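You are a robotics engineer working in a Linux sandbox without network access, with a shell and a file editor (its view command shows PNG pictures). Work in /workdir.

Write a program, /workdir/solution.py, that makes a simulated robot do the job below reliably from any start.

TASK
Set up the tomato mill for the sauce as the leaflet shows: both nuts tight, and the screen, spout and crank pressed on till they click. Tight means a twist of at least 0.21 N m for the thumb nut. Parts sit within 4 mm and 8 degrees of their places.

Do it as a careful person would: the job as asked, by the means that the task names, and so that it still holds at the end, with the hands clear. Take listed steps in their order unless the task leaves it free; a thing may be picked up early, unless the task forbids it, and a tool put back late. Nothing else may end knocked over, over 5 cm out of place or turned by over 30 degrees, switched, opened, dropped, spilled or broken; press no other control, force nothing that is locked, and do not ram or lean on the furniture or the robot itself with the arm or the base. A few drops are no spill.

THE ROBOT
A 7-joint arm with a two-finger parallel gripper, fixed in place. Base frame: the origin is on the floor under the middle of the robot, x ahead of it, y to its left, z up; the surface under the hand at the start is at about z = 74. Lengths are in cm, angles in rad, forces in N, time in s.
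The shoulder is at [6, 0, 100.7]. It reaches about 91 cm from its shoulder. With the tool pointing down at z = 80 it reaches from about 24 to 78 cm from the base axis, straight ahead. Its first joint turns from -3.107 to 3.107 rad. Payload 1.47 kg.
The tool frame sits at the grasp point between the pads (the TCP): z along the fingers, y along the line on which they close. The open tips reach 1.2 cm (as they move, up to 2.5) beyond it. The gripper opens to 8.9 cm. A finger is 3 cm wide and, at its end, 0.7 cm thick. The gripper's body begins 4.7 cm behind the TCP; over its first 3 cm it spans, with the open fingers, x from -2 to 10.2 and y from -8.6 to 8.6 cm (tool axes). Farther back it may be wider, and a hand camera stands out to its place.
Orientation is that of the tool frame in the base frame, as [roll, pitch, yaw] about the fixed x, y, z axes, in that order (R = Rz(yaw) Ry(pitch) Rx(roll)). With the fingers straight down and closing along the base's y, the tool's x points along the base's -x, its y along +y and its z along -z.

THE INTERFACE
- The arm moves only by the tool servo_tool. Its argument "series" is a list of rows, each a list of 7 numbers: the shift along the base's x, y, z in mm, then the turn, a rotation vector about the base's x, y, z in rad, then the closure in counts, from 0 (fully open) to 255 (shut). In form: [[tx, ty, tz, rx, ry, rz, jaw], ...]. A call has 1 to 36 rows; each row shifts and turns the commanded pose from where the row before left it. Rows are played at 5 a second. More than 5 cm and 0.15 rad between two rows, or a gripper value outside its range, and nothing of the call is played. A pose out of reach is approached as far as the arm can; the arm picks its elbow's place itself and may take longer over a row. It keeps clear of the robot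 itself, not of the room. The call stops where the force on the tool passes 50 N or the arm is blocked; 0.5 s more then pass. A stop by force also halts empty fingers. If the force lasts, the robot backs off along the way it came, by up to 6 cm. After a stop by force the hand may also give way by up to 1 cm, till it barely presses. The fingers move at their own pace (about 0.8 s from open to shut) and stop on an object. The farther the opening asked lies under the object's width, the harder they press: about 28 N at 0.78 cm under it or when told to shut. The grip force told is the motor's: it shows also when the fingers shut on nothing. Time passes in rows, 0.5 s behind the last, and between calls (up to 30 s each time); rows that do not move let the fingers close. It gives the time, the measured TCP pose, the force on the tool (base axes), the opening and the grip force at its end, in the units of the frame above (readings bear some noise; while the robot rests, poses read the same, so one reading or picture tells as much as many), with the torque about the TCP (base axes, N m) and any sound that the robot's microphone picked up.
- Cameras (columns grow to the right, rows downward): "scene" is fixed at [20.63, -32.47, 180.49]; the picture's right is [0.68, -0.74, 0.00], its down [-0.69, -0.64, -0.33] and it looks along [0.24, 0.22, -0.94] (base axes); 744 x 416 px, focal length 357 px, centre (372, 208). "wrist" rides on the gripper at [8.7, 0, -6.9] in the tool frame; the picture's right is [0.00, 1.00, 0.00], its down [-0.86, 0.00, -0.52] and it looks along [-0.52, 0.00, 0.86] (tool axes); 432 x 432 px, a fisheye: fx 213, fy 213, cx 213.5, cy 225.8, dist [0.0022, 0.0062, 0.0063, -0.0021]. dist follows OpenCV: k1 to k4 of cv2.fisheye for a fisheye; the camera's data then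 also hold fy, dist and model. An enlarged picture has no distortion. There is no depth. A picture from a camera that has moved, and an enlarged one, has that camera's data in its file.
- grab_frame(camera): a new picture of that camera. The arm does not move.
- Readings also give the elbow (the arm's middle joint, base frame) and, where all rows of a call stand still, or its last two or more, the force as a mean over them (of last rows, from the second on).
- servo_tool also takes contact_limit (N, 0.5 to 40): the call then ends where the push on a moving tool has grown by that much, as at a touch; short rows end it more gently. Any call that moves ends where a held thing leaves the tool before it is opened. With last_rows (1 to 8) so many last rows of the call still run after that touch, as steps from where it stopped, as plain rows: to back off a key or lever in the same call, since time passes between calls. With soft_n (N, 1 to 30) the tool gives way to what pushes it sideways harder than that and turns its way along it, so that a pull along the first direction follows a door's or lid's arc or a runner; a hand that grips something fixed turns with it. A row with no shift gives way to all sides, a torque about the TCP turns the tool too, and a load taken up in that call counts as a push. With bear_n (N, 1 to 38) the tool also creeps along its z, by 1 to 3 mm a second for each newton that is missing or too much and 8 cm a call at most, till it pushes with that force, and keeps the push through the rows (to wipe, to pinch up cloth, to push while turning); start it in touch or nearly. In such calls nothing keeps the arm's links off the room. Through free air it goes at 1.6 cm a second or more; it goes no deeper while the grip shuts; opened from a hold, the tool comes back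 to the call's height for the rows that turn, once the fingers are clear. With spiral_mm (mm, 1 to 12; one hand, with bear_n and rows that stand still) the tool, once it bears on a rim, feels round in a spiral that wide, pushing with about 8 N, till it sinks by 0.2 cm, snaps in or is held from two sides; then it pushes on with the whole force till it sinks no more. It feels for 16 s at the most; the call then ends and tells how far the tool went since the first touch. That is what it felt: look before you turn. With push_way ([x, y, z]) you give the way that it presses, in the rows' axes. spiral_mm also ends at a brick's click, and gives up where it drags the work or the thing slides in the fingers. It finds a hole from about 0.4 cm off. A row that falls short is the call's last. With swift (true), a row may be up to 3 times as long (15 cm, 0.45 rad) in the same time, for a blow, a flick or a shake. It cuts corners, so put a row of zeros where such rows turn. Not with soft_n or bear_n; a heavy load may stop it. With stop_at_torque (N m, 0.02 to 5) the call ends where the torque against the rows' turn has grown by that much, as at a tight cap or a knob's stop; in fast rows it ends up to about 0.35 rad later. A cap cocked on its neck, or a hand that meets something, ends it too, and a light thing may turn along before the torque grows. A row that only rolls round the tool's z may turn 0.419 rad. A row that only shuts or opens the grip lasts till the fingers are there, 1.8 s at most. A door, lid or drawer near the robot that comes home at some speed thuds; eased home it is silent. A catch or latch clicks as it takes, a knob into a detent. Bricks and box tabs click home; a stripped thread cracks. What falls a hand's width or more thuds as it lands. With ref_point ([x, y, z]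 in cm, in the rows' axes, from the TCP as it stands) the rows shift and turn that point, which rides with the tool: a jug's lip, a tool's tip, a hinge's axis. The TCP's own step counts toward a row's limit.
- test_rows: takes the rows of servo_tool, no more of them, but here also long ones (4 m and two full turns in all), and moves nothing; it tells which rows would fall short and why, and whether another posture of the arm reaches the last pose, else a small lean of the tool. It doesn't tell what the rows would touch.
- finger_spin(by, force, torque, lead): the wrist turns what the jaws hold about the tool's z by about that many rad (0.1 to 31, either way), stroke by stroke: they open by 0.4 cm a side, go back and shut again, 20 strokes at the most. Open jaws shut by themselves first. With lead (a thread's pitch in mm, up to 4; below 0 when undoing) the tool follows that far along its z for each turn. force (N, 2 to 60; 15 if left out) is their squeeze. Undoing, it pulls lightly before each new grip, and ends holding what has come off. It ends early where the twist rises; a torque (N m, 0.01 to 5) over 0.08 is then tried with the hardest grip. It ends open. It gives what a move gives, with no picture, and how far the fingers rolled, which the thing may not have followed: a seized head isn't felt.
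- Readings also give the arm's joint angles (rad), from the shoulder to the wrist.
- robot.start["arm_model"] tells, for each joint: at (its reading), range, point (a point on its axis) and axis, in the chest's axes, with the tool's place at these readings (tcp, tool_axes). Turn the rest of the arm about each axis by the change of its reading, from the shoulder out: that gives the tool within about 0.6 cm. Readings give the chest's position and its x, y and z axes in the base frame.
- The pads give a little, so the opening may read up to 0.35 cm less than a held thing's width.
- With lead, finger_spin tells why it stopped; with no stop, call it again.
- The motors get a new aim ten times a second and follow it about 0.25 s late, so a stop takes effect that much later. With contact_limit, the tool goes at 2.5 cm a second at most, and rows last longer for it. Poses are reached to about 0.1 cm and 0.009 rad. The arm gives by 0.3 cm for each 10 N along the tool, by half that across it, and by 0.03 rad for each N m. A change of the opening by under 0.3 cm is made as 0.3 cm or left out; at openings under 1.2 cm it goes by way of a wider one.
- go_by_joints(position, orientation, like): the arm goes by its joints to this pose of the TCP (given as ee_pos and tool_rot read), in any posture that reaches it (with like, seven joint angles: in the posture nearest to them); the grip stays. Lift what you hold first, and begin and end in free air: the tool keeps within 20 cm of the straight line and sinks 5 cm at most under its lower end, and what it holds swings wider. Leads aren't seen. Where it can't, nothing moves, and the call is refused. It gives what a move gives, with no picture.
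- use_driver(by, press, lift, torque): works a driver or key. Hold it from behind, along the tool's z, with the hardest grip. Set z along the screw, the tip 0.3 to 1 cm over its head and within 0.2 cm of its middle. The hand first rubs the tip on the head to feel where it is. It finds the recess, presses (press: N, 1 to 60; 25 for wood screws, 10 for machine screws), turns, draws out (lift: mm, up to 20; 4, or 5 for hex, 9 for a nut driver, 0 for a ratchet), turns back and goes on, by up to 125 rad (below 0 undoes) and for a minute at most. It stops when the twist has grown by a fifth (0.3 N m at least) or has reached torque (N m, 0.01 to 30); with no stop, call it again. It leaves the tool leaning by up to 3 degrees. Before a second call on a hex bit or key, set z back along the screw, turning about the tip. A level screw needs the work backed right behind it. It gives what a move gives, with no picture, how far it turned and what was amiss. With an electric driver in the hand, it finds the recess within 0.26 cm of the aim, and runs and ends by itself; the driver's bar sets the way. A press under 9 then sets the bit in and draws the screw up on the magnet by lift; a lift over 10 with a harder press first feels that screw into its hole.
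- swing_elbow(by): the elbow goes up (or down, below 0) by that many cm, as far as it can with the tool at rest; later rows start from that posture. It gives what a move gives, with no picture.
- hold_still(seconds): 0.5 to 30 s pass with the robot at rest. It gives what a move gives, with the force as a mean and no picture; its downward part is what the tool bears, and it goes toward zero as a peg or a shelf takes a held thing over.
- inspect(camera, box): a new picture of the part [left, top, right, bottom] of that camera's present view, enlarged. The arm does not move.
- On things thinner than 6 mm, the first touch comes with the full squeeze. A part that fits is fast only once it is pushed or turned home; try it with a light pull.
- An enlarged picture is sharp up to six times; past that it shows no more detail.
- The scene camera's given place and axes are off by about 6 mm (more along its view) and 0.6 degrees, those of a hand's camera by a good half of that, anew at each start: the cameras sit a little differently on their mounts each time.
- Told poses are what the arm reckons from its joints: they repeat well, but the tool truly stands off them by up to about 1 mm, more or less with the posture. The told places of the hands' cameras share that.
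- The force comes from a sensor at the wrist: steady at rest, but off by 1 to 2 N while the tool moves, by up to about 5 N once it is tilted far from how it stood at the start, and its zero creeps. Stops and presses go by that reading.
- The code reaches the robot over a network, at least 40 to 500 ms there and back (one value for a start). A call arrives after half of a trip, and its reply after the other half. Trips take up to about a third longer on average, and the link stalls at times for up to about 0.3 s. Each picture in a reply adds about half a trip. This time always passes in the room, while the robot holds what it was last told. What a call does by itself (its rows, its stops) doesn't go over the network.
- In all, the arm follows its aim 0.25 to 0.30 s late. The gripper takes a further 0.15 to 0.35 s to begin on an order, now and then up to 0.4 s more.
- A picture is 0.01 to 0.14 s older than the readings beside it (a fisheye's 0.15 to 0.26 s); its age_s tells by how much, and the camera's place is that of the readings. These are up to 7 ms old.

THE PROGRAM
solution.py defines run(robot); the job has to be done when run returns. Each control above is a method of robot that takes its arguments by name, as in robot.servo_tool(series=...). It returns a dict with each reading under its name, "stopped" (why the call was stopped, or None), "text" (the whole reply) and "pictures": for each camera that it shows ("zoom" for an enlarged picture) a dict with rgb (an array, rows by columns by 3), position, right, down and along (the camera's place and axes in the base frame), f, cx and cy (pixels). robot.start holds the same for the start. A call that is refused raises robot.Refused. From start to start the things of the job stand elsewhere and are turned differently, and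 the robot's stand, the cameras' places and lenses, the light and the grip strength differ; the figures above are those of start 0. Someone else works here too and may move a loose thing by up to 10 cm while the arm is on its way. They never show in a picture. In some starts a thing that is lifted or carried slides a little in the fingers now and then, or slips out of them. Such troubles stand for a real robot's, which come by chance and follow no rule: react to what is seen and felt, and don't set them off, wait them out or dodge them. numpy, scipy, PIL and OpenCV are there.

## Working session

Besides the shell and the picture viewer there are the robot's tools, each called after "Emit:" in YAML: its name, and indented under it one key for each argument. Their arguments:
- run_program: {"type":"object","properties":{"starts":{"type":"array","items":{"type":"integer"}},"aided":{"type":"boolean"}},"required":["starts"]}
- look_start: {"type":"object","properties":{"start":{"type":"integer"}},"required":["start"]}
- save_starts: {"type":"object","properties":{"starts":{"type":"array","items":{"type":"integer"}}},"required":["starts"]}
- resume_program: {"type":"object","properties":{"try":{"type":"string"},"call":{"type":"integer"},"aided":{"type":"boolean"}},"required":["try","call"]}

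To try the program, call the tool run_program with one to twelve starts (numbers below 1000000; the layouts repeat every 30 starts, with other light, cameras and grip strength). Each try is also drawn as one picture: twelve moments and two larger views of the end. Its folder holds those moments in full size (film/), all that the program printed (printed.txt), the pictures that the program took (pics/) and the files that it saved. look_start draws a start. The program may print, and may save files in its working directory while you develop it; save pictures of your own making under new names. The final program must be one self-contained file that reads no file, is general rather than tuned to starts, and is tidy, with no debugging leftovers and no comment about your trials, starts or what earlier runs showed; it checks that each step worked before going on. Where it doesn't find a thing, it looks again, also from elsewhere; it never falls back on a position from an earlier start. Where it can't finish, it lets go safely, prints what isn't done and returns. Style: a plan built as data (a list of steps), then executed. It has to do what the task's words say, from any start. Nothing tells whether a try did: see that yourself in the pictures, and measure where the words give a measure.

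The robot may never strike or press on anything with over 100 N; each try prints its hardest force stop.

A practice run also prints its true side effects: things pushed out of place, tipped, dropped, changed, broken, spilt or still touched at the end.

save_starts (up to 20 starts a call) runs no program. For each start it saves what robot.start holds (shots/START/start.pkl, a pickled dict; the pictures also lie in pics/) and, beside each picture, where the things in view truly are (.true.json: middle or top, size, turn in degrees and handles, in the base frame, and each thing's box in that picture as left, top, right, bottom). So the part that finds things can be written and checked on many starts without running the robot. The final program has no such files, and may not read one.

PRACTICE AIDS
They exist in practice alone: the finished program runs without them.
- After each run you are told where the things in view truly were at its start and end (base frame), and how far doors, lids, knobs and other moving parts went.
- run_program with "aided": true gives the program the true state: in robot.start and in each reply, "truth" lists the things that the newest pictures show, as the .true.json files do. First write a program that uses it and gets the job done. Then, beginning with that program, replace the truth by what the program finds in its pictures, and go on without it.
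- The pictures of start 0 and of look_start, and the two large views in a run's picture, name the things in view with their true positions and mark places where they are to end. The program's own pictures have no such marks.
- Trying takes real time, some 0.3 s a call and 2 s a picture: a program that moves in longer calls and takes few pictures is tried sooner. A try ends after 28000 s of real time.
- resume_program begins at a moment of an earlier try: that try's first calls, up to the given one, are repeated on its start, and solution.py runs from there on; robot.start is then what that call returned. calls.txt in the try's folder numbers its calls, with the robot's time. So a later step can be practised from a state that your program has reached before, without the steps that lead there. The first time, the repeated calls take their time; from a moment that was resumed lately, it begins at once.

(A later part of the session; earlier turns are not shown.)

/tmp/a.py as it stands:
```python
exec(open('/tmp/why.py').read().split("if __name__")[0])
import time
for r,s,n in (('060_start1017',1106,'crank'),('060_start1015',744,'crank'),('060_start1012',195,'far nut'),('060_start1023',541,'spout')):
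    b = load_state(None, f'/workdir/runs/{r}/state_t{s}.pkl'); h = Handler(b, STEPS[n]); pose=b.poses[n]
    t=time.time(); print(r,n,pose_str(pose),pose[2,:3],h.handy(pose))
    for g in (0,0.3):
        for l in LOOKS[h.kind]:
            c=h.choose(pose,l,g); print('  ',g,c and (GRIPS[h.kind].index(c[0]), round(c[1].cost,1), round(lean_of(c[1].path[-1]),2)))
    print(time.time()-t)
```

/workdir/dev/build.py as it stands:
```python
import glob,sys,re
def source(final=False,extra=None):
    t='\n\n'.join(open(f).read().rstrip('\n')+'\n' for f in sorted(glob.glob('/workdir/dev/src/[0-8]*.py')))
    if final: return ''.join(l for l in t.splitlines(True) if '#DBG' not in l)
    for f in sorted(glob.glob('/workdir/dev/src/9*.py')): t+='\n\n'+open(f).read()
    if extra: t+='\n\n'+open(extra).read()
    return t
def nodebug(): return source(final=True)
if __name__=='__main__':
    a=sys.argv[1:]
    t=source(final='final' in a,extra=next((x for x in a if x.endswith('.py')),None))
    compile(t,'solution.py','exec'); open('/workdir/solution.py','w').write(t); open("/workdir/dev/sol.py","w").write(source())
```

```bash
cd /workdir/dev; sed -i -E "s#sub\('src/([0-9]_[a-z]+)\.py'#sub('\1'#" /tmp/e.py; python3 /tmp/e.py; python3 build.py; python3 /tmp/a.py
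```

```text
060_start1017 crank [13.18 52.56 75.2 ] yaw 150.0 [0.   1.   0.01] False
   0 None
   0 None
   0 (27, np.float64(0.6), np.float64(0.0))
   0.3 None
   0.3 None
   0.3 (27, np.float64(0.3), np.float64(0.0))
1.5924291610717773
060_start1015 crank [ 1.55 47.16 75.2 ] yaw -120.0 [0.   1.   0.01] True
   0 None
   0 (38, np.float64(5.1), np.float64(0.77))
   0 (27, np.float64(0.6), np.float64(0.0))
   0.3 None
   0.3 (38, np.float64(3.5), np.float64(0.77))
   0.3 (27, np.float64(0.4), np.float64(0.0))
2.0116732120513916
060_start1012 far nut [68.55 28.25 74.56] yaw 98.7 [-0.82  0.02  0.57] False
   0 None
   0 None
   0 None
   0.3 (21, np.float64(2.1), np.float64(0.42))
   0.3 (21, np.float64(2.1), np.float64(0.42))
   0.3 None
17.647870779037476
060_start1023 spout [59.94 28.01 75.68] yaw 52.9 [ 0.01 -0.    1.  ] False
   0 (69, np.float64(0.8), np.float64(0.2))
   0 None
   0 None
   0.3 (30, np.float64(1.7), np.float64(0.2))
   0.3 None
   0.3 None
87.80444431304932
```

```bash
cd /workdir/dev; cat x5.py; ls ../runs/060_start1013/state_t* | xargs -n1 basename | tr '\n' ' '; ./mkk "060_start1015:t744:9:10 060_start1017:t1106:9:10 060_start1012:t195:3:4 060_start1023:t525:7:8 060_start1013:t573:9:10"
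```

```text
def run(robot):
    b = load_state(robot, STATE); fitters = {}
    try:
        for i, step in list(enumerate(PLAN))[FIRST:LAST]:
            save_state(b, i); log('== step', step.part)
            f = fitters[step.part] = Fitter(b, step)
            carry_out(f, (lambda: f.fail('resumed')) if i == FIRST and '_t' in STATE else f.attempt)
        if LAST == 12:
            save_state(b, 12); log('== review')
            for name in TO_REVIEW:
                f = fitters.get(name) or Fitter(b, STEPS[name]); f.tight = True
                carry_out(f, f.review)
        log('ALL DONE')
    except (Trouble, Hopeless) as t:
        give_up(b); print(t)
state_t166.pkl state_t293.pkl state_t573.pkl state_t653.pkl state_t697.pkl state_t743.pkl state_t793.pkl state_t82.pkl state_t833.pkl state_t880.pkl 060_start1015 == state t744 at call 744
060_start1017 == state t1106 at call 1106
060_start1012 == state t195 at call 195
060_start1023 == state t525 at call 525
060_start1013 == state t573 at call 573
```

Emit:
resume_program:
  try: "060_start1015"
  call: 744
  aided: true

```text
start 1015: the program ran to its end; ended at 2617 s after 495 calls; force stops 0; side effects: none; picture: runs/061_start1015/film.png
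truly, at the start (base frame, cm): mill housing middle [18.3, 66.1, 78.3], turned -10.0 degrees; mill worm middle [66.1, 39.3, 79.0], turned 27.0 degrees; spacer bush middle [4.2, 57.5, 77.0], turned -18.0 degrees; hopper middle [57.4, 14.7, 77.7], turned -27.0 degrees; tomato pusher middle [27.8, 26.4, 79.4], turned 98.0 degrees; pulp bowl middle [38.8, 22.9, 76.5], turned -24.0 degrees; skin cup middle [28.2, 34.3, 76.5], turned -72.0 degrees; thumb nut middle [17.8, 47.8, 75.0], turned 18.0 degrees; thumb nut middle [8.8, 45.4, 75.0], turned 45.0 degrees; cone screen middle [58.2, 33.7, 79.1], turned 128.0 degrees; skin spout middle [69.0, 28.6, 79.0], turned 143.0 degrees; mill crank middle [-4.3, 58.3, 77.1], turned 85.0 degrees; crank rest middle [-2.0, 58.1, 75.2], turned -5.0 degrees
truly, at the end (base frame, cm): mill housing middle [28.1, 51.4, 87.4], turned 64.0 degrees; mill worm middle [30.8, 49.9, 86.5], turned 58.0 degrees; spacer bush middle [22.3, 53.2, 75.0], turned -118.0 degrees; hopper middle [57.4, 14.7, 77.7], turned -27.0 degrees; tomato pusher middle [27.8, 26.4, 79.4], turned 98.0 degrees; pulp bowl middle [36.5, 46.6, 77.9], turned -7.0 degrees; skin cup middle [45.0, 41.8, 77.9], turned -130.0 degrees; thumb nut middle [31.9, 55.9, 84.7], turned -92.0 degrees; thumb nut middle [26.1, 45.8, 84.7], turned 163.0 degrees; cone screen middle [36.9, 46.4, 86.6], turned 61.0 degrees; skin spout middle [43.0, 42.9, 86.6], turned -122.0 degrees; mill crank middle [18.7, 56.7, 83.1], turned -79.0 degrees; crank rest middle [-2.0, 58.1, 75.2], turned -5.0 degrees; leaflet middle [49.7, 73.7, 87.3], turned -32.0 degrees
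crank: resumed
crank: the crank has slipped out of the fingers
crank: the hand met something on its way to the crank
crank: the hand met something on its way to the crank
```

Emit:
resume_program:
  try: "060_start1012"
  call: 195
  aided: true

```text
start 1012: the program ran to its end; ended at 736 s after 101 calls; force stops 0; side effects: none; picture: runs/062_start1012/film.png
truly, at the start (base frame, cm): mill housing middle [55.0, 33.1, 78.3], turned -55.0 degrees; mill worm middle [69.3, -23.5, 79.0], turned -22.0 degrees; spacer bush middle [28.7, 31.1, 77.0], turned -106.0 degrees; hopper middle [47.6, -34.9, 77.7], turned -78.0 degrees; tomato pusher middle [42.7, 8.6, 79.4], turned -94.0 degrees; pulp bowl middle [43.5, -15.3, 76.5], turned 137.0 degrees; skin cup middle [37.0, -3.7, 76.5], turned -151.0 degrees; thumb nut middle [38.8, 14.2, 75.0], turned 98.0 degrees; thumb nut middle [41.7, 19.0, 75.0], turned -76.0 degrees; cone screen middle [59.9, -21.1, 79.1], turned 79.0 degrees; skin spout middle [63.0, -32.7, 79.0], turned 94.0 degrees; mill crank middle [29.3, 39.7, 77.1], turned -3.0 degrees
truly, at the end (base frame, cm): mill housing middle [52.7, 13.0, 87.4], turned -161.0 degrees; mill worm middle [69.3, -23.5, 79.0], turned -22.0 degrees; spacer bush middle [28.7, 31.1, 77.0], turned -106.0 degrees; hopper middle [47.6, -34.9, 77.7], turned -78.0 degrees; pulp bowl middle [55.2, 3.6, 77.9], turned 168.0 degrees; skin cup middle [57.8, -5.7, 77.9], turned 180.0 degrees; thumb nut middle [38.8, 14.2, 75.0], turned 98.0 degrees; thumb nut middle [58.5, 13.4, 84.7], turned 96.0 degrees; cone screen middle [59.9, -21.1, 79.1], turned 79.0 degrees; skin spout middle [63.0, -32.7, 79.0], turned 94.0 degrees; mill crank middle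 [29.3, 39.7, 77.1], turned -3.0 degrees; leaflet middle [84.6, 13.3, 87.3], turned -75.0 degrees; crank rest middle [29.1, 37.3, 75.2], turned -93.0 degrees; drying rack middle [65.1, -25.2, 76.3], turned -75.0 degrees
far nut: resumed
```

Emit:
resume_program:
  try: "060_start1023"
  call: 525
  aided: true

```text
start 1023: the program ran to its end; ended at 1291 s after 76 calls; force stops 0; side effects: none; picture: runs/063_start1023/film.png
truly, at the start (base frame, cm): mill housing middle [25.0, 57.2, 78.3], turned -27.0 degrees; mill worm middle [78.8, 35.3, 79.0], turned 39.0 degrees; spacer bush middle [8.2, 43.8, 77.0], turned -22.0 degrees; hopper middle [68.9, 3.3, 77.7], turned -26.0 degrees; tomato pusher middle [24.9, 34.2, 79.4], turned -83.0 degrees; pulp bowl middle [54.0, 12.7, 76.5], turned -30.0 degrees; skin cup middle [34.8, 20.5, 76.5], turned -164.0 degrees; thumb nut middle [44.4, 25.0, 75.0], turned -58.0 degrees; thumb nut middle [42.9, 14.1, 75.0], turned -51.0 degrees; cone screen middle [72.2, 28.0, 79.1], turned 140.0 degrees; skin spout middle [83.9, 25.4, 79.0], turned 156.0 degrees; mill crank middle [-0.3, 45.2, 77.1], turned 81.0 degrees
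truly, at the end (base frame, cm): mill housing middle [38.2, 41.4, 87.4], turned 55.0 degrees; mill worm middle [40.6, 40.0, 86.5], turned 58.0 degrees; spacer bush middle [8.2, 43.8, 77.0], turned -22.0 degrees; hopper middle [68.9, 3.3, 77.7], turned -26.0 degrees; tomato pusher middle [24.9, 34.2, 79.4], turned -83.0 degrees; pulp bowl middle [46.5, 36.5, 77.9], turned -97.0 degrees; skin cup middle [55.0, 31.8, 77.9], turned 43.0 degrees; thumb nut middle [36.1, 35.8, 84.7], turned 151.0 degrees; thumb nut middle [41.9, 45.9, 84.7], turned -14.0 degrees; cone screen middle [46.9, 36.4, 86.6], turned 62.0 degrees; skin spout middle [53.1, 32.8, 86.6], turned 60.0 degrees; mill crank middle [-0.3, 45.2, 77.1], turned 81.0 degrees; drying rack middle [78.3, 30.7, 76.3], turned -13.0 degrees; leaflet middle [60.7, 63.2, 87.3], turned -32.0 degrees
spout: resumed
spout: the spout is not where it was
```

Emit:
resume_program:
  try: "060_start1013"
  call: 573
  aided: true

```text
start 1013: the program ran to its end; ended at 1550 s after 182 calls; force stops 0; side effects: none; picture: runs/064_start1013/film.png
truly, at the start (base frame, cm): mill housing middle [31.2, 62.0, 78.3], turned 7.0 degrees; mill worm middle [80.9, 28.5, 79.0], turned 22.0 degrees; spacer bush middle [18.7, 44.5, 77.0], turned -5.0 degrees; hopper middle [73.6, 3.9, 77.7], turned -27.0 degrees; tomato pusher middle [35.8, 24.9, 79.4], turned 170.0 degrees; pulp bowl middle [55.6, 12.8, 76.5], turned -110.0 degrees; skin cup middle [46.7, 23.6, 76.5], turned 161.0 degrees; thumb nut middle [37.4, 19.1, 75.0], turned 109.0 degrees; thumb nut middle [31.3, 40.1, 75.0], turned 149.0 degrees; cone screen middle [72.6, 23.6, 79.1], turned 123.0 degrees; skin spout middle [82.9, 17.6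, 79.0], turned 138.0 degrees; mill crank middle [10.2, 43.4, 77.1], turned 97.0 degrees; crank rest middle [12.5, 43.7, 75.2], turned 7.0 degrees
truly, at the end (base frame, cm): mill housing middle [43.1, 41.4, 87.4], turned 70.0 degrees; mill worm middle [45.6, 40.0, 86.5], turned 58.0 degrees; spacer bush middle [38.0, 44.4, 86.5], turned 51.0 degrees; hopper middle [73.6, 3.9, 77.7], turned -27.0 degrees; tomato pusher middle [35.8, 24.9, 79.4], turned 170.0 degrees; pulp bowl middle [51.6, 36.6, 77.9], turned -89.0 degrees; skin cup middle [59.9, 31.7, 77.9], turned 131.0 degrees; thumb nut middle [46.9, 45.9, 84.7], turned 89.0 degrees; thumb nut middle [41.1, 35.8, 84.7], turned 51.0 degrees; cone screen middle [51.9, 36.4, 86.6], turned -124.0 degrees; skin spout middle [58.1, 32.9, 86.6], turned -120.0 degrees; mill crank middle [39.3, 50.0, 75.2], turned 3.0 degrees
crank: resumed
not found: crank
```

```bash
cd /workdir/dev; sed 's/ T \[[^]]*\]//; s/the commanded pose.*//; s/stops so far.*//' ../runs/061_start1015/log.txt | grep -E "fit|PARK|TRUTH|state|TROUB|DROP|heard|CHECK|ALL|^x" | cut -c1-170 | head -120; grep -E "CHECK bush|TRUTH bush" ../runs/060_start1015/log.txt | tail -4
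```

```text
== state 9 at call 744
TROUBLE resumed
== state t746 at call 746
 fit1 crank share 0.07 [ 1.06 46.53 74.47] yaw -116.3 moved [ 0.79 -0.11 -0.73] [ 11.87 -13.85   5.07]  n2 first 0.07
 fit2 crank share 0.62 [17.72 44.78 75.11] yaw -51.4 moved [-0.33  0.48 -0.08] [0.48 3.05 2.59]  n4 first 0.62
 fit3 crank share 0.73 [17.75 44.81 75.13] yaw -51.4 moved [-0.01  0.05  0.02] [ 0.78 -1.51 -0.03]  n1 first 0.73
 fit4 crank share 0.52 [17.75 44.73 75.21] yaw -51.9 moved [ 0.07 -0.05  0.08] [-0.91 -1.7  -0.53]  n1 first 0.52
 fit5 crank share 0.69 [19.47 39.64 85.87] yaw -119.9 moved [-0.1  -0.03  0.59] [ 0.07 10.68  0.07]  n14 first 0.64
TRUTH crank err [ 0.02  0.03 -0.64] tilt 90 c [18.4, 44.6, 87.1]
PARKED crank [19.53 39.64 75.2 ] yaw -120.0
 fit6 crank share 0.69 [19.76 39.53 75.2 ] yaw -120.0 moved [-0.01  0.22 -0.  ] [0.26 0.62 0.02]  n1 first 0.69
 fit7 crank share 0.67 [19.75 39.55 75.14] yaw -119.9 moved [-0.01 -0.02 -0.06] [-0.14  0.06  0.05]  n1 first 0.67
 fit8 crank share 0.70 [19.36 39.71 85.62] yaw -120.0 moved [-0.16 -0.07  0.65] [ 0.22 11.7   0.09]  n14 first 0.65
TRUTH crank err [ 0.02 -0.01 -0.75] tilt 91 c [18.3, 44.7, 87.0]
PARKED crank [19.53 39.64 75.2 ] yaw -120.0
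 fit9 crank share 0.69 [19.83 39.66 75.19] yaw -120.5 moved [-0.04  0.24 -0.01] [ 0.25  0.73 -0.46]  n1 first 0.69
 fit10 crank share 0.61 [19.79 39.62 75.17] yaw -120.6 moved [ 0.05 -0.01 -0.01] [-0.19 -0.85 -0.15]  n1 first 0.61
TROUBLE the crank has slipped out of the fingers
== state t824 at call 824
 fit11 crank share 0.48 [20.39 38.66 75.01] yaw -124.0 moved [ 0.62  0.96 -0.25] [-5.88 -5.81 -3.67]  n2 first 0.30
 fit12 crank share 0.57 [20.48 38.72 75.35] yaw -123.6 moved [-0.02  0.29  0.17] [-1.53 -4.37  2.35]  n8 first 0.56
 fit13 crank share 0.13 [32.11 44.48 78.88] yaw 53.7 moved [ 0.4  -3.06  2.94] [17.41  0.29 -6.49]  n2 first 0.12
 fit14 crank share 0.26 [26.51 53.95 74.42] yaw -25.3 moved [-0.49  0.29 -0.78] [  6.27 -14.03   5.34]  n2 first 0.26
 fit15 crank share 0.21 [25.07 48.34 79.25] yaw 62.4 moved [0.28 1.22 4.05] [-32.76   2.86   3.34]  n2 first 0.21
 fit16 crank share 0.16 [-1.07 51.64 78.83] yaw -92.4 moved [ 1.17 -0.8   3.4 ] [ 7.97 -8.01 16.04]  n2 first 0.08
  #875 servo t1931 r183 [0. 0. 0.]  [19.53 56.66 88.31] F [-0.2  0.1 -0.7] w 3.130 0.200  mean force: [-0.18, 0.15, -0.83] | heard: thud
 fit17 crank share 0.54 [20.49 38.73 75.27] yaw -123.4 moved [-0.02  0.01 -0.08] [-0.03  1.33  0.17]  n1 first 0.54
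 fit18 crank share 0.55 [20.55 38.75 75.23] yaw -123.1 moved [-0.05  0.04 -0.05] [0.84 1.84 0.39]  n1 first 0.55
 fit19 crank share 0.63 [17.03 40.89 86.81] yaw -120.5 moved [-0.06 -0.13  0.1 ] [-0.5  -0.63  0.37]  n14 first 0.62
TRUTH crank err [ 0.09  0.01 -0.04] tilt 89 c [15.9, 45.9, 86.8]
PARKED crank [19.53 39.64 75.2 ] yaw -120.0
 fit20 crank share 0.76 [19.55 39.66 75.17] yaw -119.7 moved [-0.06 -0.04 -0.03] [0.11 0.24 0.26]  n1 first 0.76
TROUBLE the hand met something on its way to the crank
== state t904 at call 904
 fit21 crank share 0.50 [19.36 39.53 75.03] yaw -120.5 moved [ 0.22 -0.12 -0.09] [-5.6  -7.08 -1.05]  n2 first 0.50
 fit22 crank share 0.47 [19.32 39.54 74.58] yaw -120.6 moved [ 0.02  0.51 -0.57] [-8.64 -5.54  5.02]  n6 first 0.47
 fit23 crank share 0.14 [31.88 44.61 78.92] yaw 54.4 moved [ 0.45 -2.7   3.08] [15.25  0.72 -5.8 ]  n2 first 0.12
 fit24 crank share 0.29 [31.66 40.23 78.01] yaw -121.5 moved [-0.71 -0.19  2.77] [ 8.23 -5.34 -1.14]  n4 first 0.27
 fit25 crank share 0.07 [29.07 57.64 73.78] yaw 47.4 moved [ 0.54 -0.34 -1.61] [ 1.45 17.79 -0.77]  n2 first 0.07
 fit26 crank share 0.23 [ 0.02 50.88 74.8 ] yaw -92.9 moved [ 1.35  1.19 -0.36] [ 2.01 -6.05 15.12]  n2 first 0.12
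== state r962 at call 962
 fit27 crank share 0.82 [25.26 31.79 82.74] yaw 122.6 moved [-0.03 -1.89  0.82] [ -1.52  11.29 -17.91]  n24 first 0.20
 fit28 crank share 0.48 [19.34 39.52 74.76] yaw -120.5 moved [ 0.19 -0.13 -0.39] [-7.68 -6.2  -1.36]  n2 first 0.48
 fit29 crank share 0.58 [19.46 39.6  75.36] yaw -120.1 moved [ 0.05 -0.06  0.18] [-1.94 -3.71 -0.48]  n2 first 0.53
 fit30 crank share 0.54 [19.46 39.58 75.4 ] yaw -120.3 moved [ 0.05 -0.05  0.23] [-2.24 -6.07 -0.82]  n2 first 0.53
 fit31 hopper share 0.70 [57.39 14.68 74.05] yaw 3.2 moved [-0.02  0.03  0.07] [-0.02 -0.23  3.14]  n2 first 0.70
 fit32 pusher share 0.46 [27.75 26.43 74.04] yaw 0.3 moved [-0.02 -0.01  0.05] [0.   0.11 0.24]  n2 first 0.46
 fit33 crank share 0.51 [19.43 39.57 75.28] yaw -120.4 moved [ 0.05 -0.02 -0.07] [-2.12 -2.59 -0.58]  n2 first 0.51
 fit34 crank share 0.50 [19.47 39.56 75.33] yaw -120.2 moved [-0.02  0.04  0.04] [0.46 0.86 0.27]  n1 first 0.50
 fit35 crank share 0.54 [19.57 39.65 75.23] yaw -119.7 moved [-0.12  0.04 -0.1 ] [2.94 4.97 0.7 ]  n1 first 0.54
 fit36 crank share 0.62 [17.09 40.99 87.05] yaw -120.2 moved [-0.02 -0.05  0.07] [-0.12 -0.16  0.09]  n14 first 0.62
TRUTH crank err [ 0.01  0.01 -0.02] tilt 90 c [16.0, 46.0, 87.0]
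PARKED crank [19.53 39.64 75.2 ] yaw -120.0
 fit37 crank share 0.69 [19.56 39.7  75.16] yaw -119.7 moved [-0.   -0.03 -0.04] [0.09 0.34 0.29]  n1 first 0.69
 fit38 crank share 0.65 [19.57 39.71 75.17] yaw -119.6 moved [-0.02  0.01  0.02] [-0.07 -0.11  0.07]  n1 first 0.65
 fit39 crank share 0.69 [19.48 39.79 86.  ] yaw -119.8 moved [-0.09  0.05  0.57] [ 0.12  9.67 -0.3 ]  n14 first 0.63
TRUTH crank err [ 0.02  0.08 -0.58] tilt 90 c [18.4, 44.7, 87.1]
PARKED crank [19.53 39.64 75.2 ] yaw -120.0
 fit40 crank share 0.66 [19.67 39.52 75.25] yaw -120.8 moved [0.06 0.15 0.05] [-0.89 -1.34 -0.77]  n1 first 0.66
 fit41 crank share 0.65 [19.71 39.53 75.21] yaw -120.6 moved [-0.04  0.03 -0.03] [0.37 0.84 0.2 ]  n1 first 0.65
 fit42 crank share 0.67 [19.41 39.71 85.64] yaw -120.1 moved [-0.12 -0.01  0.71] [-0.19 11.42  0.1 ]  n14 first 0.61
TRUTH crank err [-0.02 -0.01 -0.8 ] tilt 90 c [18.4, 44.7, 87.1]
PARKED crank [19.53 39.64 75.2 ] yaw -120.0
 fit43 crank share 0.76 [19.79 39.49 75.17] yaw -120.6 moved [-0.03  0.22 -0.03] [ 0.11  0.08 -0.62]  n1 first 0.76
TROUBLE the hand met something on its way to the crank
== state t1070 at call 1070
 fit44 crank share 0.49 [19.64 39.4  75.2 ] yaw -121.5 moved [ 0.16 -0.08  0.03] [-5.32 -6.96 -1.17]  n2 first 0.49
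 fit45 crank share 0.46 [19.52 39.39 74.61] yaw -121.5 moved [ 0.12  0.36 -0.53] [-9.71 -6.01  4.03]  n6 first 0.45
 fit46 crank share 0.13 [32.04 44.47 77.91] yaw 54.1 moved [ 0.39 -2.44  2.22] [12.12  1.01 -6.08]  n2 first 0.12
 fit47 crank share 0.41 [26.97 53.72 74.57] yaw -30.0 moved [-0.05  0.47 -0.63] [  7.62 -17.61   1.15]  n4 first 0.41
 fit48 crank share 0.15 [15.16 44.63 74.42] yaw 70.6 moved [ 0.17 -0.03 -0.78] [-11.9    2.7   -1.14]  n2 first 0.15
 fit49 crank share 0.27 [26.71 47.3  74.93] yaw 62.4 moved [ 0.58  0.25 -0.27] [0.86 1.04 2.37]  n2 first 0.27
== state r1128 at call 1128
 fit50 crank share 0.64 [19.78 39.48 75.14] yaw -120.6 moved [-17.18 -13.02 -15.12] [  5.89 -37.95 150.03]  n24 first 0.24
 fit51 crank share 0.45 [19.52 39.34 74.63] yaw -121.5 moved [ 0.25 -0.15 -0.51] [-9.38 -6.79 -1.62]  n2 first 0.45
 fit52 crank share 0.58 [19.74 39.44 75.34] yaw -121.0 moved [ 0.05 -0.02  0.21] [-0.73 -3.21 -0.43]  n2 first 0.58
 fit53 crank share 0.46 [19.58 39.38 74.92] yaw -121.5 moved [ 0.19 -0.12 -0.25] [-7.09 -6.7  -1.39]  n2 first 0.46
 fit54 crank share 0.63 [19.76 39.44 75.32] yaw -120.9 moved [-0.01  0.01 -0.02] [-0.26  0.89  0.05]  n1 first 0.63
 fit55 crank share 0.58 [19.75 39.46 75.28] yaw -120.8 moved [-0.01 -0.01 -0.05] [0.02 0.62 0.12]  n1 first 0.58
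 fit56 crank share 0.62 [14.93 52.46 85.74] yaw 29.5 moved [-0.14  0.03  0.68] [-0.14  8.58  0.76]  n14 first 0.60
TRUTH crank err [-0.1   0.02 -0.67] tilt 89 c [13.4, 47.6, 86.9]
PARKED crank [14.85 52.52 75.2 ] yaw 30.0
 fit57 crank share 0.61 [14.72 52.54 75.18] yaw 29.7 moved [-0.08  0.07 -0.02] [ 0.05  0.04 -0.27]  n1 first 0.61
 fit58 crank share 0.54 [14.73 52.59 75.22] yaw 29.9 moved [0.03 0.04 0.04] [0.16 0.08 0.19]  n1 first 0.54
 fit59 crank share 0.66 [19.38 56.32 86.58] yaw -29.7 moved [-0.    0.1  -0.01] [ 0.27 -0.19  0.11]  n14 first 0.66
TRUTH crank err [-0.03 -0.01 -0.06] tilt 90 c [16.1, 58.2, 83.2]
 fit60 bowl+bush+cup+nut+housing+nut+screen+spout+worm share 0.60 [ 0.1   0.07 -0.05] yaw 0.1 moved [-0.    0.01  0.01] [ 0.06 -0.01  0.09]  0.2s
 fit61 crank share 0.65 [21.86 54.89 86.51] yaw -29.8 moved [ 0. -0.  0.] [-0.   -0.1   0.12]  n14 first 0.65
TRUTH crank err [ 0.05 -0.04 -0.03] tilt 90 c [18.5, 56.8, 83.1]
 fit62 bowl+bush+cup+nut+housing+nut+screen+spout+worm share 0.61 [ 0.31 -0.04 -0.07] yaw 0.1 moved [-0.01  0.01 -0.02] [ 0.01 -0.13  0.13]  0.3s
 fit63 crank share 0.51 [21.78 54.99 86.53] yaw -29.8 moved [-0.12 -0.01 -0.02] [ 0.83 -4.85 -0.24]  n2 first 0.49
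CHECK crank 0.507 [-0.14 -0.01 -0.02]
TRUTH crank err [-0.02  0.07 -0.03] tilt 95 c [18.8, 56.7, 82.8]
x 0.516 0.700 [ 0.49 -3.29 13.8 ] [[-2.33, 0.16, -0.5], [1.35, 0.13, 0.46]] False
x 0.196 0.300 [-0.85 -3.36 13.7 ] [[-2.09, 0.11, -0.41], [1.2, 0.1, 0.45]] False
x -0.124 0.030 [-2.39 -3.89 14.4 ] [[-1.99, 0.13, -0.33], [1.04, 0.12, 0.46]] False
  #1230 servo t2609 r975 [ 0.13 -0.07  0.05]  [21.07 55.51 89.06] F [-3.6  0.2 12.8] w 2.990 8.200  heard: snap
x -0.444 -0.110 [-2.91 -2.57 13.4 ] [[-1.85, 0.12, -0.28], [1.05, 0.12, 0.47]] True
 fit64 bowl+bush+cup+nut+housing+nut+screen+spout+worm share 0.66 [ 0.15 -0.06 -0.01] yaw 0.1 moved [-0.02 -0.03  0.02] [ 0.01 -0.05  0.09]  0.3s
 fit65 crank share 0.49 [22.05 54.79 86.6 ] yaw -29.4 moved [ 0.19 -0.01  0.01] [0.31 0.28 0.15]  n1 first 0.49
CHECK crank 0.485 [ 0.19 -0.01  0.01]
TRUTH crank err [ 0.04 -0.02  0.07] tilt 89 c [18.7, 56.7, 83.1]
ALL DONE
TRUTH bush err [-0.08  0.01 -0.06] tilt 89 c [18.7, 56.9, 86.6]
TRUTH bush err [-0.07  0.02 -0.05] tilt 90 c [23.0, 54.3, 86.6]
CHECK bush 0.713 [ 0.1  -0.02 -0.07]
TRUTH bush err [ 0.07 -0.02  0.  ] tilt 91 c [22.9, 54.3, 86.5]
```

```bash
cd /workdir/dev; sed 's/ T \[[^]]*\]//; s/the commanded pose.*//; s/stops so far.*//' ../runs/064_start1013/log.txt | grep -E "fit|PARK|TRUTH|state|TROUB|DROP|heard|CHECK|ALL|RUMM|block" | cut -c1-170 | head -60
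```

```text
== state 9 at call 573
TROUBLE resumed
== state t575 at call 575
 fit1 crank share 0.21 [11.47 50.74 74.41] yaw 100.7 moved [-3.45  7.93  0.27] [  -8.59    7.81 -175.17]  n8 first 0.12
 fit2 crank share 0.18 [19.5  40.93 74.61] yaw -175.0 moved [ 0.46 -7.51  0.11] [-173.19   -8.96  -35.56]  n4 first 0.15
 fit3 crank share 0.21 [13.15 46.72 72.97] yaw -80.0 moved [ 0.93  7.9  -0.58] [-176.13   12.08  -11.57]  n4 first 0.15
== state r614 at call 614
RUMMAGE crank [20.86 49.03 77.  ] 676 [0.29 0.29 0.3  0.3 ]
 fit4 crank share 0.32 [23.02 42.14 73.2 ] yaw 8.9 moved [-0.03 -3.92 -1.32] [ -7.71  -9.42 -89.87]  n24 first 0.20
 fit5 crank share 0.24 [51.46 31.78 73.99] yaw 57.9 moved [ 0.3   2.59 -1.21] [-0.09  3.79 -2.06]  n4 first 0.16
 fit6 crank share 0.14 [83.01 15.82 74.14] yaw 66.4 moved [-0.14 -1.18 -1.09] [ 1.48 -2.21  0.47]  n4 first 0.13
 fit7 crank share 0.19 [67.99 23.86 75.47] yaw 58.2 moved [ 0.38 -9.83 -2.5 ] [-170.94   -6.76   -7.18]  n4 first 0.11
 fit8 crank share 0.32 [-14.97  41.12  74.51] yaw -120.4 moved [ 0.82 -1.47 -0.69] [-3.79  6.92 -0.16]  n2 first 0.17
 fit9 crank share 0.19 [-16.73  43.4   77.29] yaw -129.3 moved [-0.05  0.78  1.66] [-35.72  -1.29  -3.98]  n2 first 0.18
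 fit10 crank share 0.00 [79.94 50.16 75.2 ] yaw 138.0 moved [0. 0. 0.] [0. 0. 0.]  n2 first 0.00
 fit11 crank share 0.00 [87.2  59.07 75.2 ] yaw 138.0 moved [0. 0. 0.] [0. 0. 0.]  n1 first 0.00
 fit12 crank share 0.00 [79.85 50.4  75.2 ] yaw 144.0 moved [0. 0. 0.] [-0. -0.  0.]  n2 first 0.00
 fit13 crank share 0.22 [62.59 31.55 74.11] yaw 151.4 moved [ 0.55  0.29 -1.09] [-0.04 -4.01  1.39]  n2 first 0.22
 fit14 crank share 0.09 [70.62 -1.99 77.21] yaw -145.4 moved [-0.37 -0.91  1.95] [ 6.71 -2.65 -1.27]  n2 first 0.06
 fit15 crank share 0.00 [89.58 61.3  75.2 ] yaw 138.0 moved [ 0.  0. -0.] [-0. -0.  0.]  n1 first 0.00
 fit16 crank share 0.00 [89.55 56.55 75.2 ] yaw 120.0 moved [-0.  0. -0.] [-0. -0.  0.]  n1 first 0.00
 fit17 crank share 0.00 [80.91 49.47 75.2 ] yaw 126.0 moved [ 0. -0.  0.] [ 0.  0. -0.]  n1 first 0.00
 fit18 crank share 0.00 [54.22 73.57 75.2 ] yaw -48.0 moved [-0. -0. -0.] [0. 0. 0.]  n3 first 0.00
 fit19 crank share 0.00 [90.57 54.98 75.2 ] yaw -60.0 moved [-0.  0. -0.] [-0.  0. -0.]  n1 first 0.00
 fit20 crank share 0.00 [81.15 49.71 75.2 ] yaw 132.0 moved [-0.  0.  0.] [-0. -0. -0.]  n1 first 0.00
 fit21 crank share 0.00 [83.28 51.93 75.2 ] yaw 120.0 moved [-0.  0.  0.] [-0. -0.  0.]  n1 first 0.00
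```

```bash
cd /workdir/dev; for r in 061_start1015 060_start1015; do grep -n -B9 -A3 "w 2.[0-9]* .*thud\|w 3.[0-9]* .*thud" ../runs/$r/log.txt | sed 's/the commanded pose.*//; s/stops so far.*//' | cut -c1-200 | tail -14; done; grep -n -A4 "1.8, *\]\|'contact_limit': 4} \[1[89].* 8[78]" ../runs/061_start1015/log.txt ../runs/060_start1015/log.txt | sed 's/the commanded pose.*//; s/stops so far.*//; s/^.*log.txt//' | grep "'contact_limit': 4" | cut -c1-200 | head -20;  grep -n '"worm"\|"bush"' src/2_models.py
```

```text
121-  #866 go_by t1914 r168   [ 6.53 54.99 96.91] F [-0.7  0.1 -0.3] T [-0.02 -0.12 -0.01] w 8.880 0.100 [ 1.65  0.2  -0.    1.82 -0.27  1.06  1.38] 
122-  #867 hold_ t1915 r169  {'seconds': 0.5} [ 6.54 54.98 96.91] F [-0.7  0.  -0.4] T [ 0.   -0.13 -0.01] w 8.880 0.000  mean force: [-0.67, 0.08, -0.42]
123- fit16 crank share 0.16 [-1.07 51.64 78.83] yaw -92.4 moved [ 1.17 -0.8   3.4 ] [ 7.97 -8.01 16.04]  n2 first 0.08
124-  #869 servo t1918 r172 [0. 0. 0.]  [ 6.54 54.98 96.91] F [-0.6  0.2 -0.5] T [-0.01 -0.12 -0.01] w 2.530 0.000  mean force: [-0.66, 0.11, -0.45]
125-  #870 go_by t1922 r174   [21.53 56.54 92.75] F [-0.2  0.5 -0.8] T [-0.08 -0.02  0.02] w 2.530 0.000 [ 1.28  0.61  0.    1.28  0.04  1.45 -1.35] 
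126-  #871 servo t1925 r176 [-0.44 -0.78 -4.41] {'contact_limit': 5} [21.05 55.78 88.33] F [-0.4  0.3 -0.3] T [-0.04 -0.07  0.02] w 2.530 0.200  
127-  #872 servo t1926 r178 [0. 0. 0.]  [21.08 55.78 88.36] F [-0.5  0.4  0. ] T [-0.06 -0.06  0.02] w 2.120 27.700  mean force: [-0.45, 0.35, -0.27]
128-  #873 servo t1928 r181 [-1.56  0.89  0.  ] {'contact_limit': 4} [19.5  56.67 88.29] F [-0.2  0.1 -0.8] T [-0.02 -0.02  0.01] w 2.120 27.400  
129-  #874 servo t1929 r182 [0. 0. 0.]  [19.53 56.66 88.3 ] F [-0.2  0.2 -0.7] T [-0.03 -0.02  0.02] w 2.120 28.100  mean force: [-0.17, 0.14, -0.73]
130:  #875 servo t1931 r183 [0. 0. 0.]  [19.53 56.66 88.31] F [-0.2  0.1 -0.7] T [-0.02 -0.03  0.01] w 3.130 0.200  mean force: [-0.18, 0.15, -0.83] | heard: thud
131-  #876 servo t1932 r184 [0.39 0.69 3.92]  [19.97 57.4  92.22] F [-0.4  0.1 -0.7] T [-0.02 -0.06  0.02] w 3.130 0.100  
132-  #877 servo t1934 r185 [0.39 0.69 3.92]  [20.39 58.02 96.15] F [-0.6  0.6 -0.7] T [-0.1  -0.08  0.03] w 3.130 0.200  
133-  #878 servo t1936 r186 [0. 0. 0.]  [20.36 58.02 96.16] F [-0.6  0.4 -0.6] T [-0.07 -0.08  0.03] w 8.880 0.100  mean force: [-0.57, 0.51, -0.71]
:28:  #771 servo t1742 r40 [-1.56  0.89  0.  ] {'contact_limit': 4} [19.52 56.67 88.33] F [-0.1  0.4 -0.3] T [-0.11  0.    0.  ] w 2.070 28.000  
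:128:  #873 servo t1928 r181 [-1.56  0.89  0.  ] {'contact_limit': 4} [19.5  56.67 88.29] F [-0.2  0.1 -0.8] T [-0.02 -0.02  0.01] w 2.120 27.400  
67:    "worm": worm_shape(),
77:    "bush": Shape().lathe(ORIGIN, EX, [
103:    "rack": {"worm": frame((-5.4, 4.55, 4.98), turn(EX * 2.17)), "screen": frame((-11.5, -3.95, 5.1), turn(EY * 0.012)),
105:    "rest": {"crank": frame((1.4, 3.5, 3.05), turn(EX * -1.56)), "bush": frame((6.2, 0, 2.98))},
```

```bash
cd /workdir/dev; grep -n -B2 -A3 "\[-1.56  0.89" ../runs/060_start1015/log.txt | sed 's/the commanded pose.*//; s/stops so far.*//; s/ T \[[^]]*\]//' | cut -c1-170 | head -50;  sed -n 20,32p ../runs/061_start1015/log.txt | sed 's/the commanded pose.*//; s/stops so far.*//; s/ T \[[^]]*\]//' | cut -c1-170; sed -n 30,56p src/2_models.py; sed -n 76,84p src/2_models.py
```

```text
706-  #662 servo t1421 r3040 [-0.44 -0.78 -4.41] {'contact_limit': 5} [21.11 55.73 88.34] F [ 0.7 -0.6 -0.2] w 2.530 0.200  
707-  #663 servo t1422 r3041 [0. 0. 0.]  [21.11 55.74 88.36] F [ 0.7 -0.4 -0.1] w 1.200 27.900  mean force: [0.7, -0.46, -0.18]
708:  #664 servo t1423 r3043 [-1.56  0.89  0.  ] {'contact_limit': 4} [21.09 55.8  88.37] F [ 0.9 -1.2  0.3] w 1.200 28.300  stopped in row 3: the force on the tool chang
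709-  #665 servo t1424 r3044 [0. 0. 0.]  [21.09 55.8  88.37] F [ 1.  -1.   0.5] w 1.200 28.400  mean force: [0.88, -1.11, 0.42]
710-  #666 servo t1426 r3046 [0. 0. 0.]  [21.09 55.8  88.37] F [ 0.3 -0.4 -0.2] w 2.210 0.100  mean force: [0.56, -0.5, -0.07]
711-  #667 servo t1427 r3047 [0.39 0.69 3.92]  [21.51 56.51 92.23] F [ 0.5  0.1 -0.5] w 2.210 0.100  
--
810-  #758 servo t1716 r4171 [-0.44 -0.78 -4.41] {'contact_limit': 5} [21.09 55.79 88.26] F [-0.2  0.3 -0.7] w 2.530 0.000  
811-  #759 servo t1718 r4173 [0. 0. 0.]  [21.09 55.8  88.3 ] F [-0.1  0.4 -0.7] w 1.200 27.900  mean force: [-0.14, 0.36, -0.6]
812:  #760 servo t1719 r4174 [-1.56  0.89  0.  ] {'contact_limit': 4} [21.09 55.8  88.3 ] F [ 0.2 -0.1 -0.3] w 1.200 27.700  stopped in row 4: the force on the tool chang
813-  #761 servo t1720 r4176 [0. 0. 0.]  [21.09 55.81 88.3 ] F [ 0.1  0.  -0.2] w 1.200 27.900  mean force: [0.16, -0.09, -0.24]
814-  #762 servo t1721 r4177 [0. 0. 0.]  [21.09 55.81 88.29] F [-0.2  0.5 -0.8] w 2.210 0.100  mean force: [-0.09, 0.35, -0.6]
815-  #763 servo t1723 r4178 [0.39 0.69 3.92]  [21.47 56.44 92.26] F [-0.3  0.4 -0.3] w 2.210 0.100  
--
857-  #808 servo t1802 r4234 [-0.44 -0.78 -4.41] {'contact_limit': 5} [21.06 55.79 88.31] F [-0.1  0.4 -0.6] w 2.550 0.100  
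858-  #809 servo t1804 r4236 [0. 0. 0.]  [21.07 55.78 88.3 ] F [-0.2  0.4 -0.5] w 1.200 27.800  mean force: [-0.1, 0.45, -0.54]
859:  #810 servo t1805 r4238 [-1.56  0.89  0.  ] {'contact_limit': 4} [21.08 55.82 88.3 ] F [ 0.5 -0.2 -0.2] w 1.200 27.200  stopped in row 4: the force on the tool chang
860-  #811 servo t1806 r4239 [0. 0. 0.]  [21.08 55.82 88.3 ] F [ 0.3 -0.1 -0.1] w 1.200 28.200  mean force: [0.28, -0.15, -0.24]
861-  #812 servo t1807 r4240 [0. 0. 0.]  [21.08 55.82 88.3 ] F [-0.3  0.6 -0.8] w 2.210 0.100  mean force: [-0.1, 0.5, -0.78]
862-  #813 servo t1809 r4241 [0.39 0.69 3.92]  [21.51 56.45 92.26] F [ 0.   0.4 -0.6] w 2.210 0.100  
--
959-  #902 servo t2092 r5045 [-0.44 -0.78 -4.41] {'contact_limit': 5} [21.06 55.77 88.35] F [-0.8  0.5 -0.9] w 2.480 0.100  
960-  #903 servo t2094 r5047 [0. 0. 0.]  [21.06 55.76 88.34] F [-0.8  0.7 -1. ] w 1.200 27.400  mean force: [-0.78, 0.54, -0.9]
961:  #904 servo t2095 r5048 [-1.56  0.89  0.  ] {'contact_limit': 4} [21.07 55.8  88.34] F [-0.3 -0.2 -0.5] w 1.200 28.100  stopped in row 4: the force on the tool chang
962-  #905 servo t2096 r5049 [0. 0. 0.]  [21.08 55.81 88.34] F [-0.4  0.  -0.4] w 1.200 28.000  mean force: [-0.39, -0.05, -0.4]
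963-  #906 servo t2098 r5051 [0. 0. 0.]  [21.07 55.8  88.33] F [-1.   0.4 -1. ] w 2.210 0.000  mean force: [-0.83, 0.36, -0.87]
964-  #907 servo t2099 r5051 [0.39 0.69 3.92]  [21.5  56.46 92.2 ] F [-0.9  0.6 -1.3] w 2.210 0.100  
--
1061-  #996 servo t2381 r5596 [-0.44 -0.78 -4.41] {'contact_limit': 5} [21.09 55.75 88.31] F [-0.6  0.7 -0.2] w 2.550 0.100  
1062-  #997 servo t2383 r5598 [0. 0. 0.]  [21.1  55.74 88.33] F [-0.5  0.8 -0.2] w 1.200 28.100  mean force: [-0.45, 0.74, -0.17]
1063:  #998 servo t2384 r5599 [-1.56  0.89  0.  ] {'contact_limit': 4} [21.11 55.77 88.32] F [ 0.2  0.3 -0.5] w 1.200 28.000  stopped in row 3: the force on the tool chan
1064-  #999 servo t2385 r5600 [0. 0. 0.]  [21.11 55.77 88.32] F [ 0.1  0.3 -0.3] w 1.200 28.100  mean force: [0.15, 0.34, -0.3]
1065-  #1000 servo t2386 r5602 [0. 0. 0.]  [21.1  55.77 88.32] F [-0.5  0.7 -0.4] w 2.210 0.000  mean force: [-0.26, 0.54, -0.38]
1066-  #1001 servo t2388 r5602 [0.39 0.69 3.92]  [21.54 56.44 92.23] F [-0.4  0.8 -0.4] w 2.210 0.100  
--
1163-  #1090 servo t2672 r6359 [-0.44 -0.78 -4.41] {'contact_limit': 5} [21.04 55.76 88.34] F [-0.2  0.9 -0.1] w 2.530 0.100  
1164-  #1091 servo t2673 r6360 [0. 0. 0.]  [21.05 55.76 88.36] F [-0.1  1.1 -0.3] w 1.200 28.000  mean force: [-0.07, 1.01, -0.16]
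1165:  #1092 servo t2675 r6362 [-1.56  0.89  0.  ] {'contact_limit': 4} [21.07 55.81 88.35] F [ 0.7 -0.3  0.3] w 1.200 27.800  stopped in row 4: the force on the tool cha
1166-  #1093 servo t2676 r6364 [0. 0. 0.]  [21.07 55.81 88.35] F [0.7 0.  0.3] w 1.200 27.600  mean force: [0.62, -0.02, 0.34]
1167-  #1094 servo t2677 r6365 [0. 0. 0.]  [21.07 55.81 88.35] F [-0.1  0.5 -0.3] w 2.210 0.100  mean force: [0.18, 0.41, -0.1]
1168-  #1095 servo t2678 r6366 [0.39 0.69 3.92]  [21.43 56.49 92.23] F [-0.1  0.6 -0.1] w 2.210 0.000  
--
1280-  #1202 servo t2997 r7109 [-0.44 -0.78 -4.41] {'contact_limit': 5} [21.02 55.79 88.32] F [-0.3  0.9 -0.4] w 2.550 0.000  
1281-  #1203 servo t2998 r7110 [0. 0. 0.]  [21.02 55.78 88.32] F [-0.2  1.  -0.4] w 1.200 28.200  mean force: [-0.25, 0.9, -0.4]
1282:  #1204 servo t3000 r7112 [-1.56  0.89  0.  ] {'contact_limit': 4} [21.04 55.82 88.32] F [0.4 0.5 0.2] w 1.200 28.200  stopped in row 4: the force on the tool change
1283-  #1205 servo t3001 r7113 [0. 0. 0.]  [21.04 55.82 88.32] F [0.4 0.8 0.1] w 1.200 27.800  mean force: [0.38, 0.76, 0.09]
1284-  #1206 servo t3002 r7114 [0. 0. 0.]  [21.03 55.82 88.31] F [-0.1  1.1 -0.4] w 2.210 0.100  mean force: [0.03, 1.09, -0.22]
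1285-  #1207 servo t3004 r7115 [0.39 0.69 3.92]  [21.46 56.48 92.23] F [-0.3  1.1 -0.4] w 2.210 0.000  
--
1382-  #1296 servo t3289 r7811 [-0.44 -0.78 -4.41] {'contact_limit': 5} [21.08 55.8  88.33] F [-0.5  0.8  0.3] w 2.550 0.100  
  #762 hold_ t1723 r25  {'seconds': 0.5} [11.17 45.9  96.88] F [ 0.   0.5 -0.5] w 8.880 0.200  mean force: [-0.04, 0.49, -0.52]
  #764 go_by t1728 r28   [15.81 45.36 96.87] F [-0.5  0.6 -0.6] w 8.880 0.000 [ 1.23 -0.07  0.23  2.15 -0.26  1.    1.38] 
  #765 hold_ t1729 r28  {'seconds': 0.5} [15.8  45.34 96.88] F [-0.5  0.6 -0.5] w 8.880 0.200  mean force: [-0.46, 0.58, -0.52]
 fit2 crank share 0.62 [17.72 44.78 75.11] yaw -51.4 moved [-0.33  0.48 -0.08] [0.48 3.05 2.59]  n4 first 0.62
  #767 servo t1732 r31 [0. 0. 0.]  [15.8  45.34 96.88] F [-0.5  0.6 -0.6] w 2.530 0.000  mean force: [-0.42, 0.56, -0.53]
  #768 go_by t1736 r33   [21.57 56.53 92.73] F [ 0.   0.6 -0.5] w 2.530 0.100 [ 1.28  0.61  0.    1.28  0.04  1.45 -1.35] 
  #769 servo t1738 r35 [-0.44 -0.78 -4.41] {'contact_limit': 5} [21.07 55.77 88.3 ] F [-0.4  0.6 -0.6] w 2.530 0.100  
  #770 servo t1740 r36 [0. 0. 0.]  [21.08 55.76 88.32] F [-0.4  0.6 -0.8] w 2.070 28.500  mean force: [-0.41, 0.51, -0.68]
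  #771 servo t1742 r40 [-1.56  0.89  0.  ] {'contact_limit': 4} [19.52 56.67 88.33] F [-0.1  0.4 -0.3] w 2.070 28.000  
  #772 servo t1743 r42 [ 0. -0.  0.]  [19.55 56.67 88.34] F [-0.1  0.8 -0.5] w 2.070 28.100  mean force: [-0.21, 0.73, -0.52]
  #773 servo t1744 r43 [0. 0. 0.]  [19.55 56.66 88.33] F [-0.1  0.8 -0.6] w 3.080 0.200  mean force: [-0.1, 0.74, -0.61]
  #774 servo t1746 r44 [0.39 0.69 3.92]  [19.94 57.38 92.18] F [-0.3  0.1 -1.3] w 3.080 0.100  
  #775 servo t1747 r45 [0.39 0.69 3.92]  [20.4  58.03 96.12] F [ 0.   0.4 -0.7] w 3.080 0.100  
    def flight(offset):
        def curve(s):
            t, a = 0.6 + 14.4 * s, 14.4 * np.pi * s
            r = np.interp(t, (7.24, 15.4), (2.33, 1.04))
            return np.column_stack([t + offset, r * np.cos(a), r * np.sin(a)])
        return curve, 80

    shape = Shape().lathe(ORIGIN, EX, [(-6.6, 0, ""), (-6.6, 0.4, "o"), (-6.45, 0.5, "-"), (0, 0.5, ""), (0, 2.33, "o"),
                                       (0.3, 2.33, "o"), (0.3, 2.2, ""), (7.24, 2.2, ""), (15.4, 0.9, ""),
                                       (15.4, 0.84, "-"), (16.4, 0.61, "o"), (16.4, 0, "")])
    shape.curves += [flight(-0.13), flight(0.13)]
    return shape


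def crank_shape():
    shape = Shape().block((-1.8, -0.7, -7.47), (-1.36, 0.7, -1.0), "yY")
    shape.lathe(ORIGIN, EX, [(-1.4, 0, ""), (-1.4, 0.55, ""), (-0.2, 0.55, ""), (0, 0.73, "o"), (0, 1.2, "o-"),
                             (-2.0, 1.2, "o"), (-2.0, 0, "")])
    return shape.lathe((0, 0, -7), EX, [(-1.8, 0.8, ""), (-2.4, 1.1, "-"), (-7.0, 1.1, ""),
                                        (-7.6, 0.8, "o"), (-7.6, 0, "")])


def pot_shape(r):
    return Shape().lathe(ORIGIN, EZ, [(0, 0, ""), (0, r - 0.52, "o-"), (1.6, r, "-"), (4.96, r, "o"),
                                      (4.96, r - 0.3, "o"), (1.6, r - 0.3, ""), (0.3, r - 0.8, ""), (0.3, 0, "")])


        (4.2, 1.8, "o"), (4.2, 1.0, ""), (1.5, 1.0, "")]),
    "bush": Shape().lathe(ORIGIN, EX, [
        (-0.55, 0.58, ""), (-0.75, 0.74, "o"), (-0.75, 1.1, "o-"), (0.75, 1.1, "o"), (0.75, 0.74, "o"),
        (0.55, 0.58, ""), (-0.55, 0.58, "")]),
    "hopper": Shape().lathe(ORIGIN, EZ, [
        (0, 1.68, "o"), (0, 2.0, ""), (1.6, 2.0, ""), (1.6, 2.6, ""), (5.55, 6.0, "o-"), (7.4, 6.0, "o"),
        (7.4, 5.64, "o"), (5.6, 5.64, ""), (1.8, 2.3, ""), (1.8, 1.68, "o"), (0, 1.68, "")]),
    "pusher": Shape().lathe(ORIGIN, EZ, [
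        (0, 0, ""), (0, 1.43, "o-"), (2.4, 1.43, ""), (2.4, 2.1, "o"), (3.0, 2.1, "o"), (3.0, 1.19, "-"),
```

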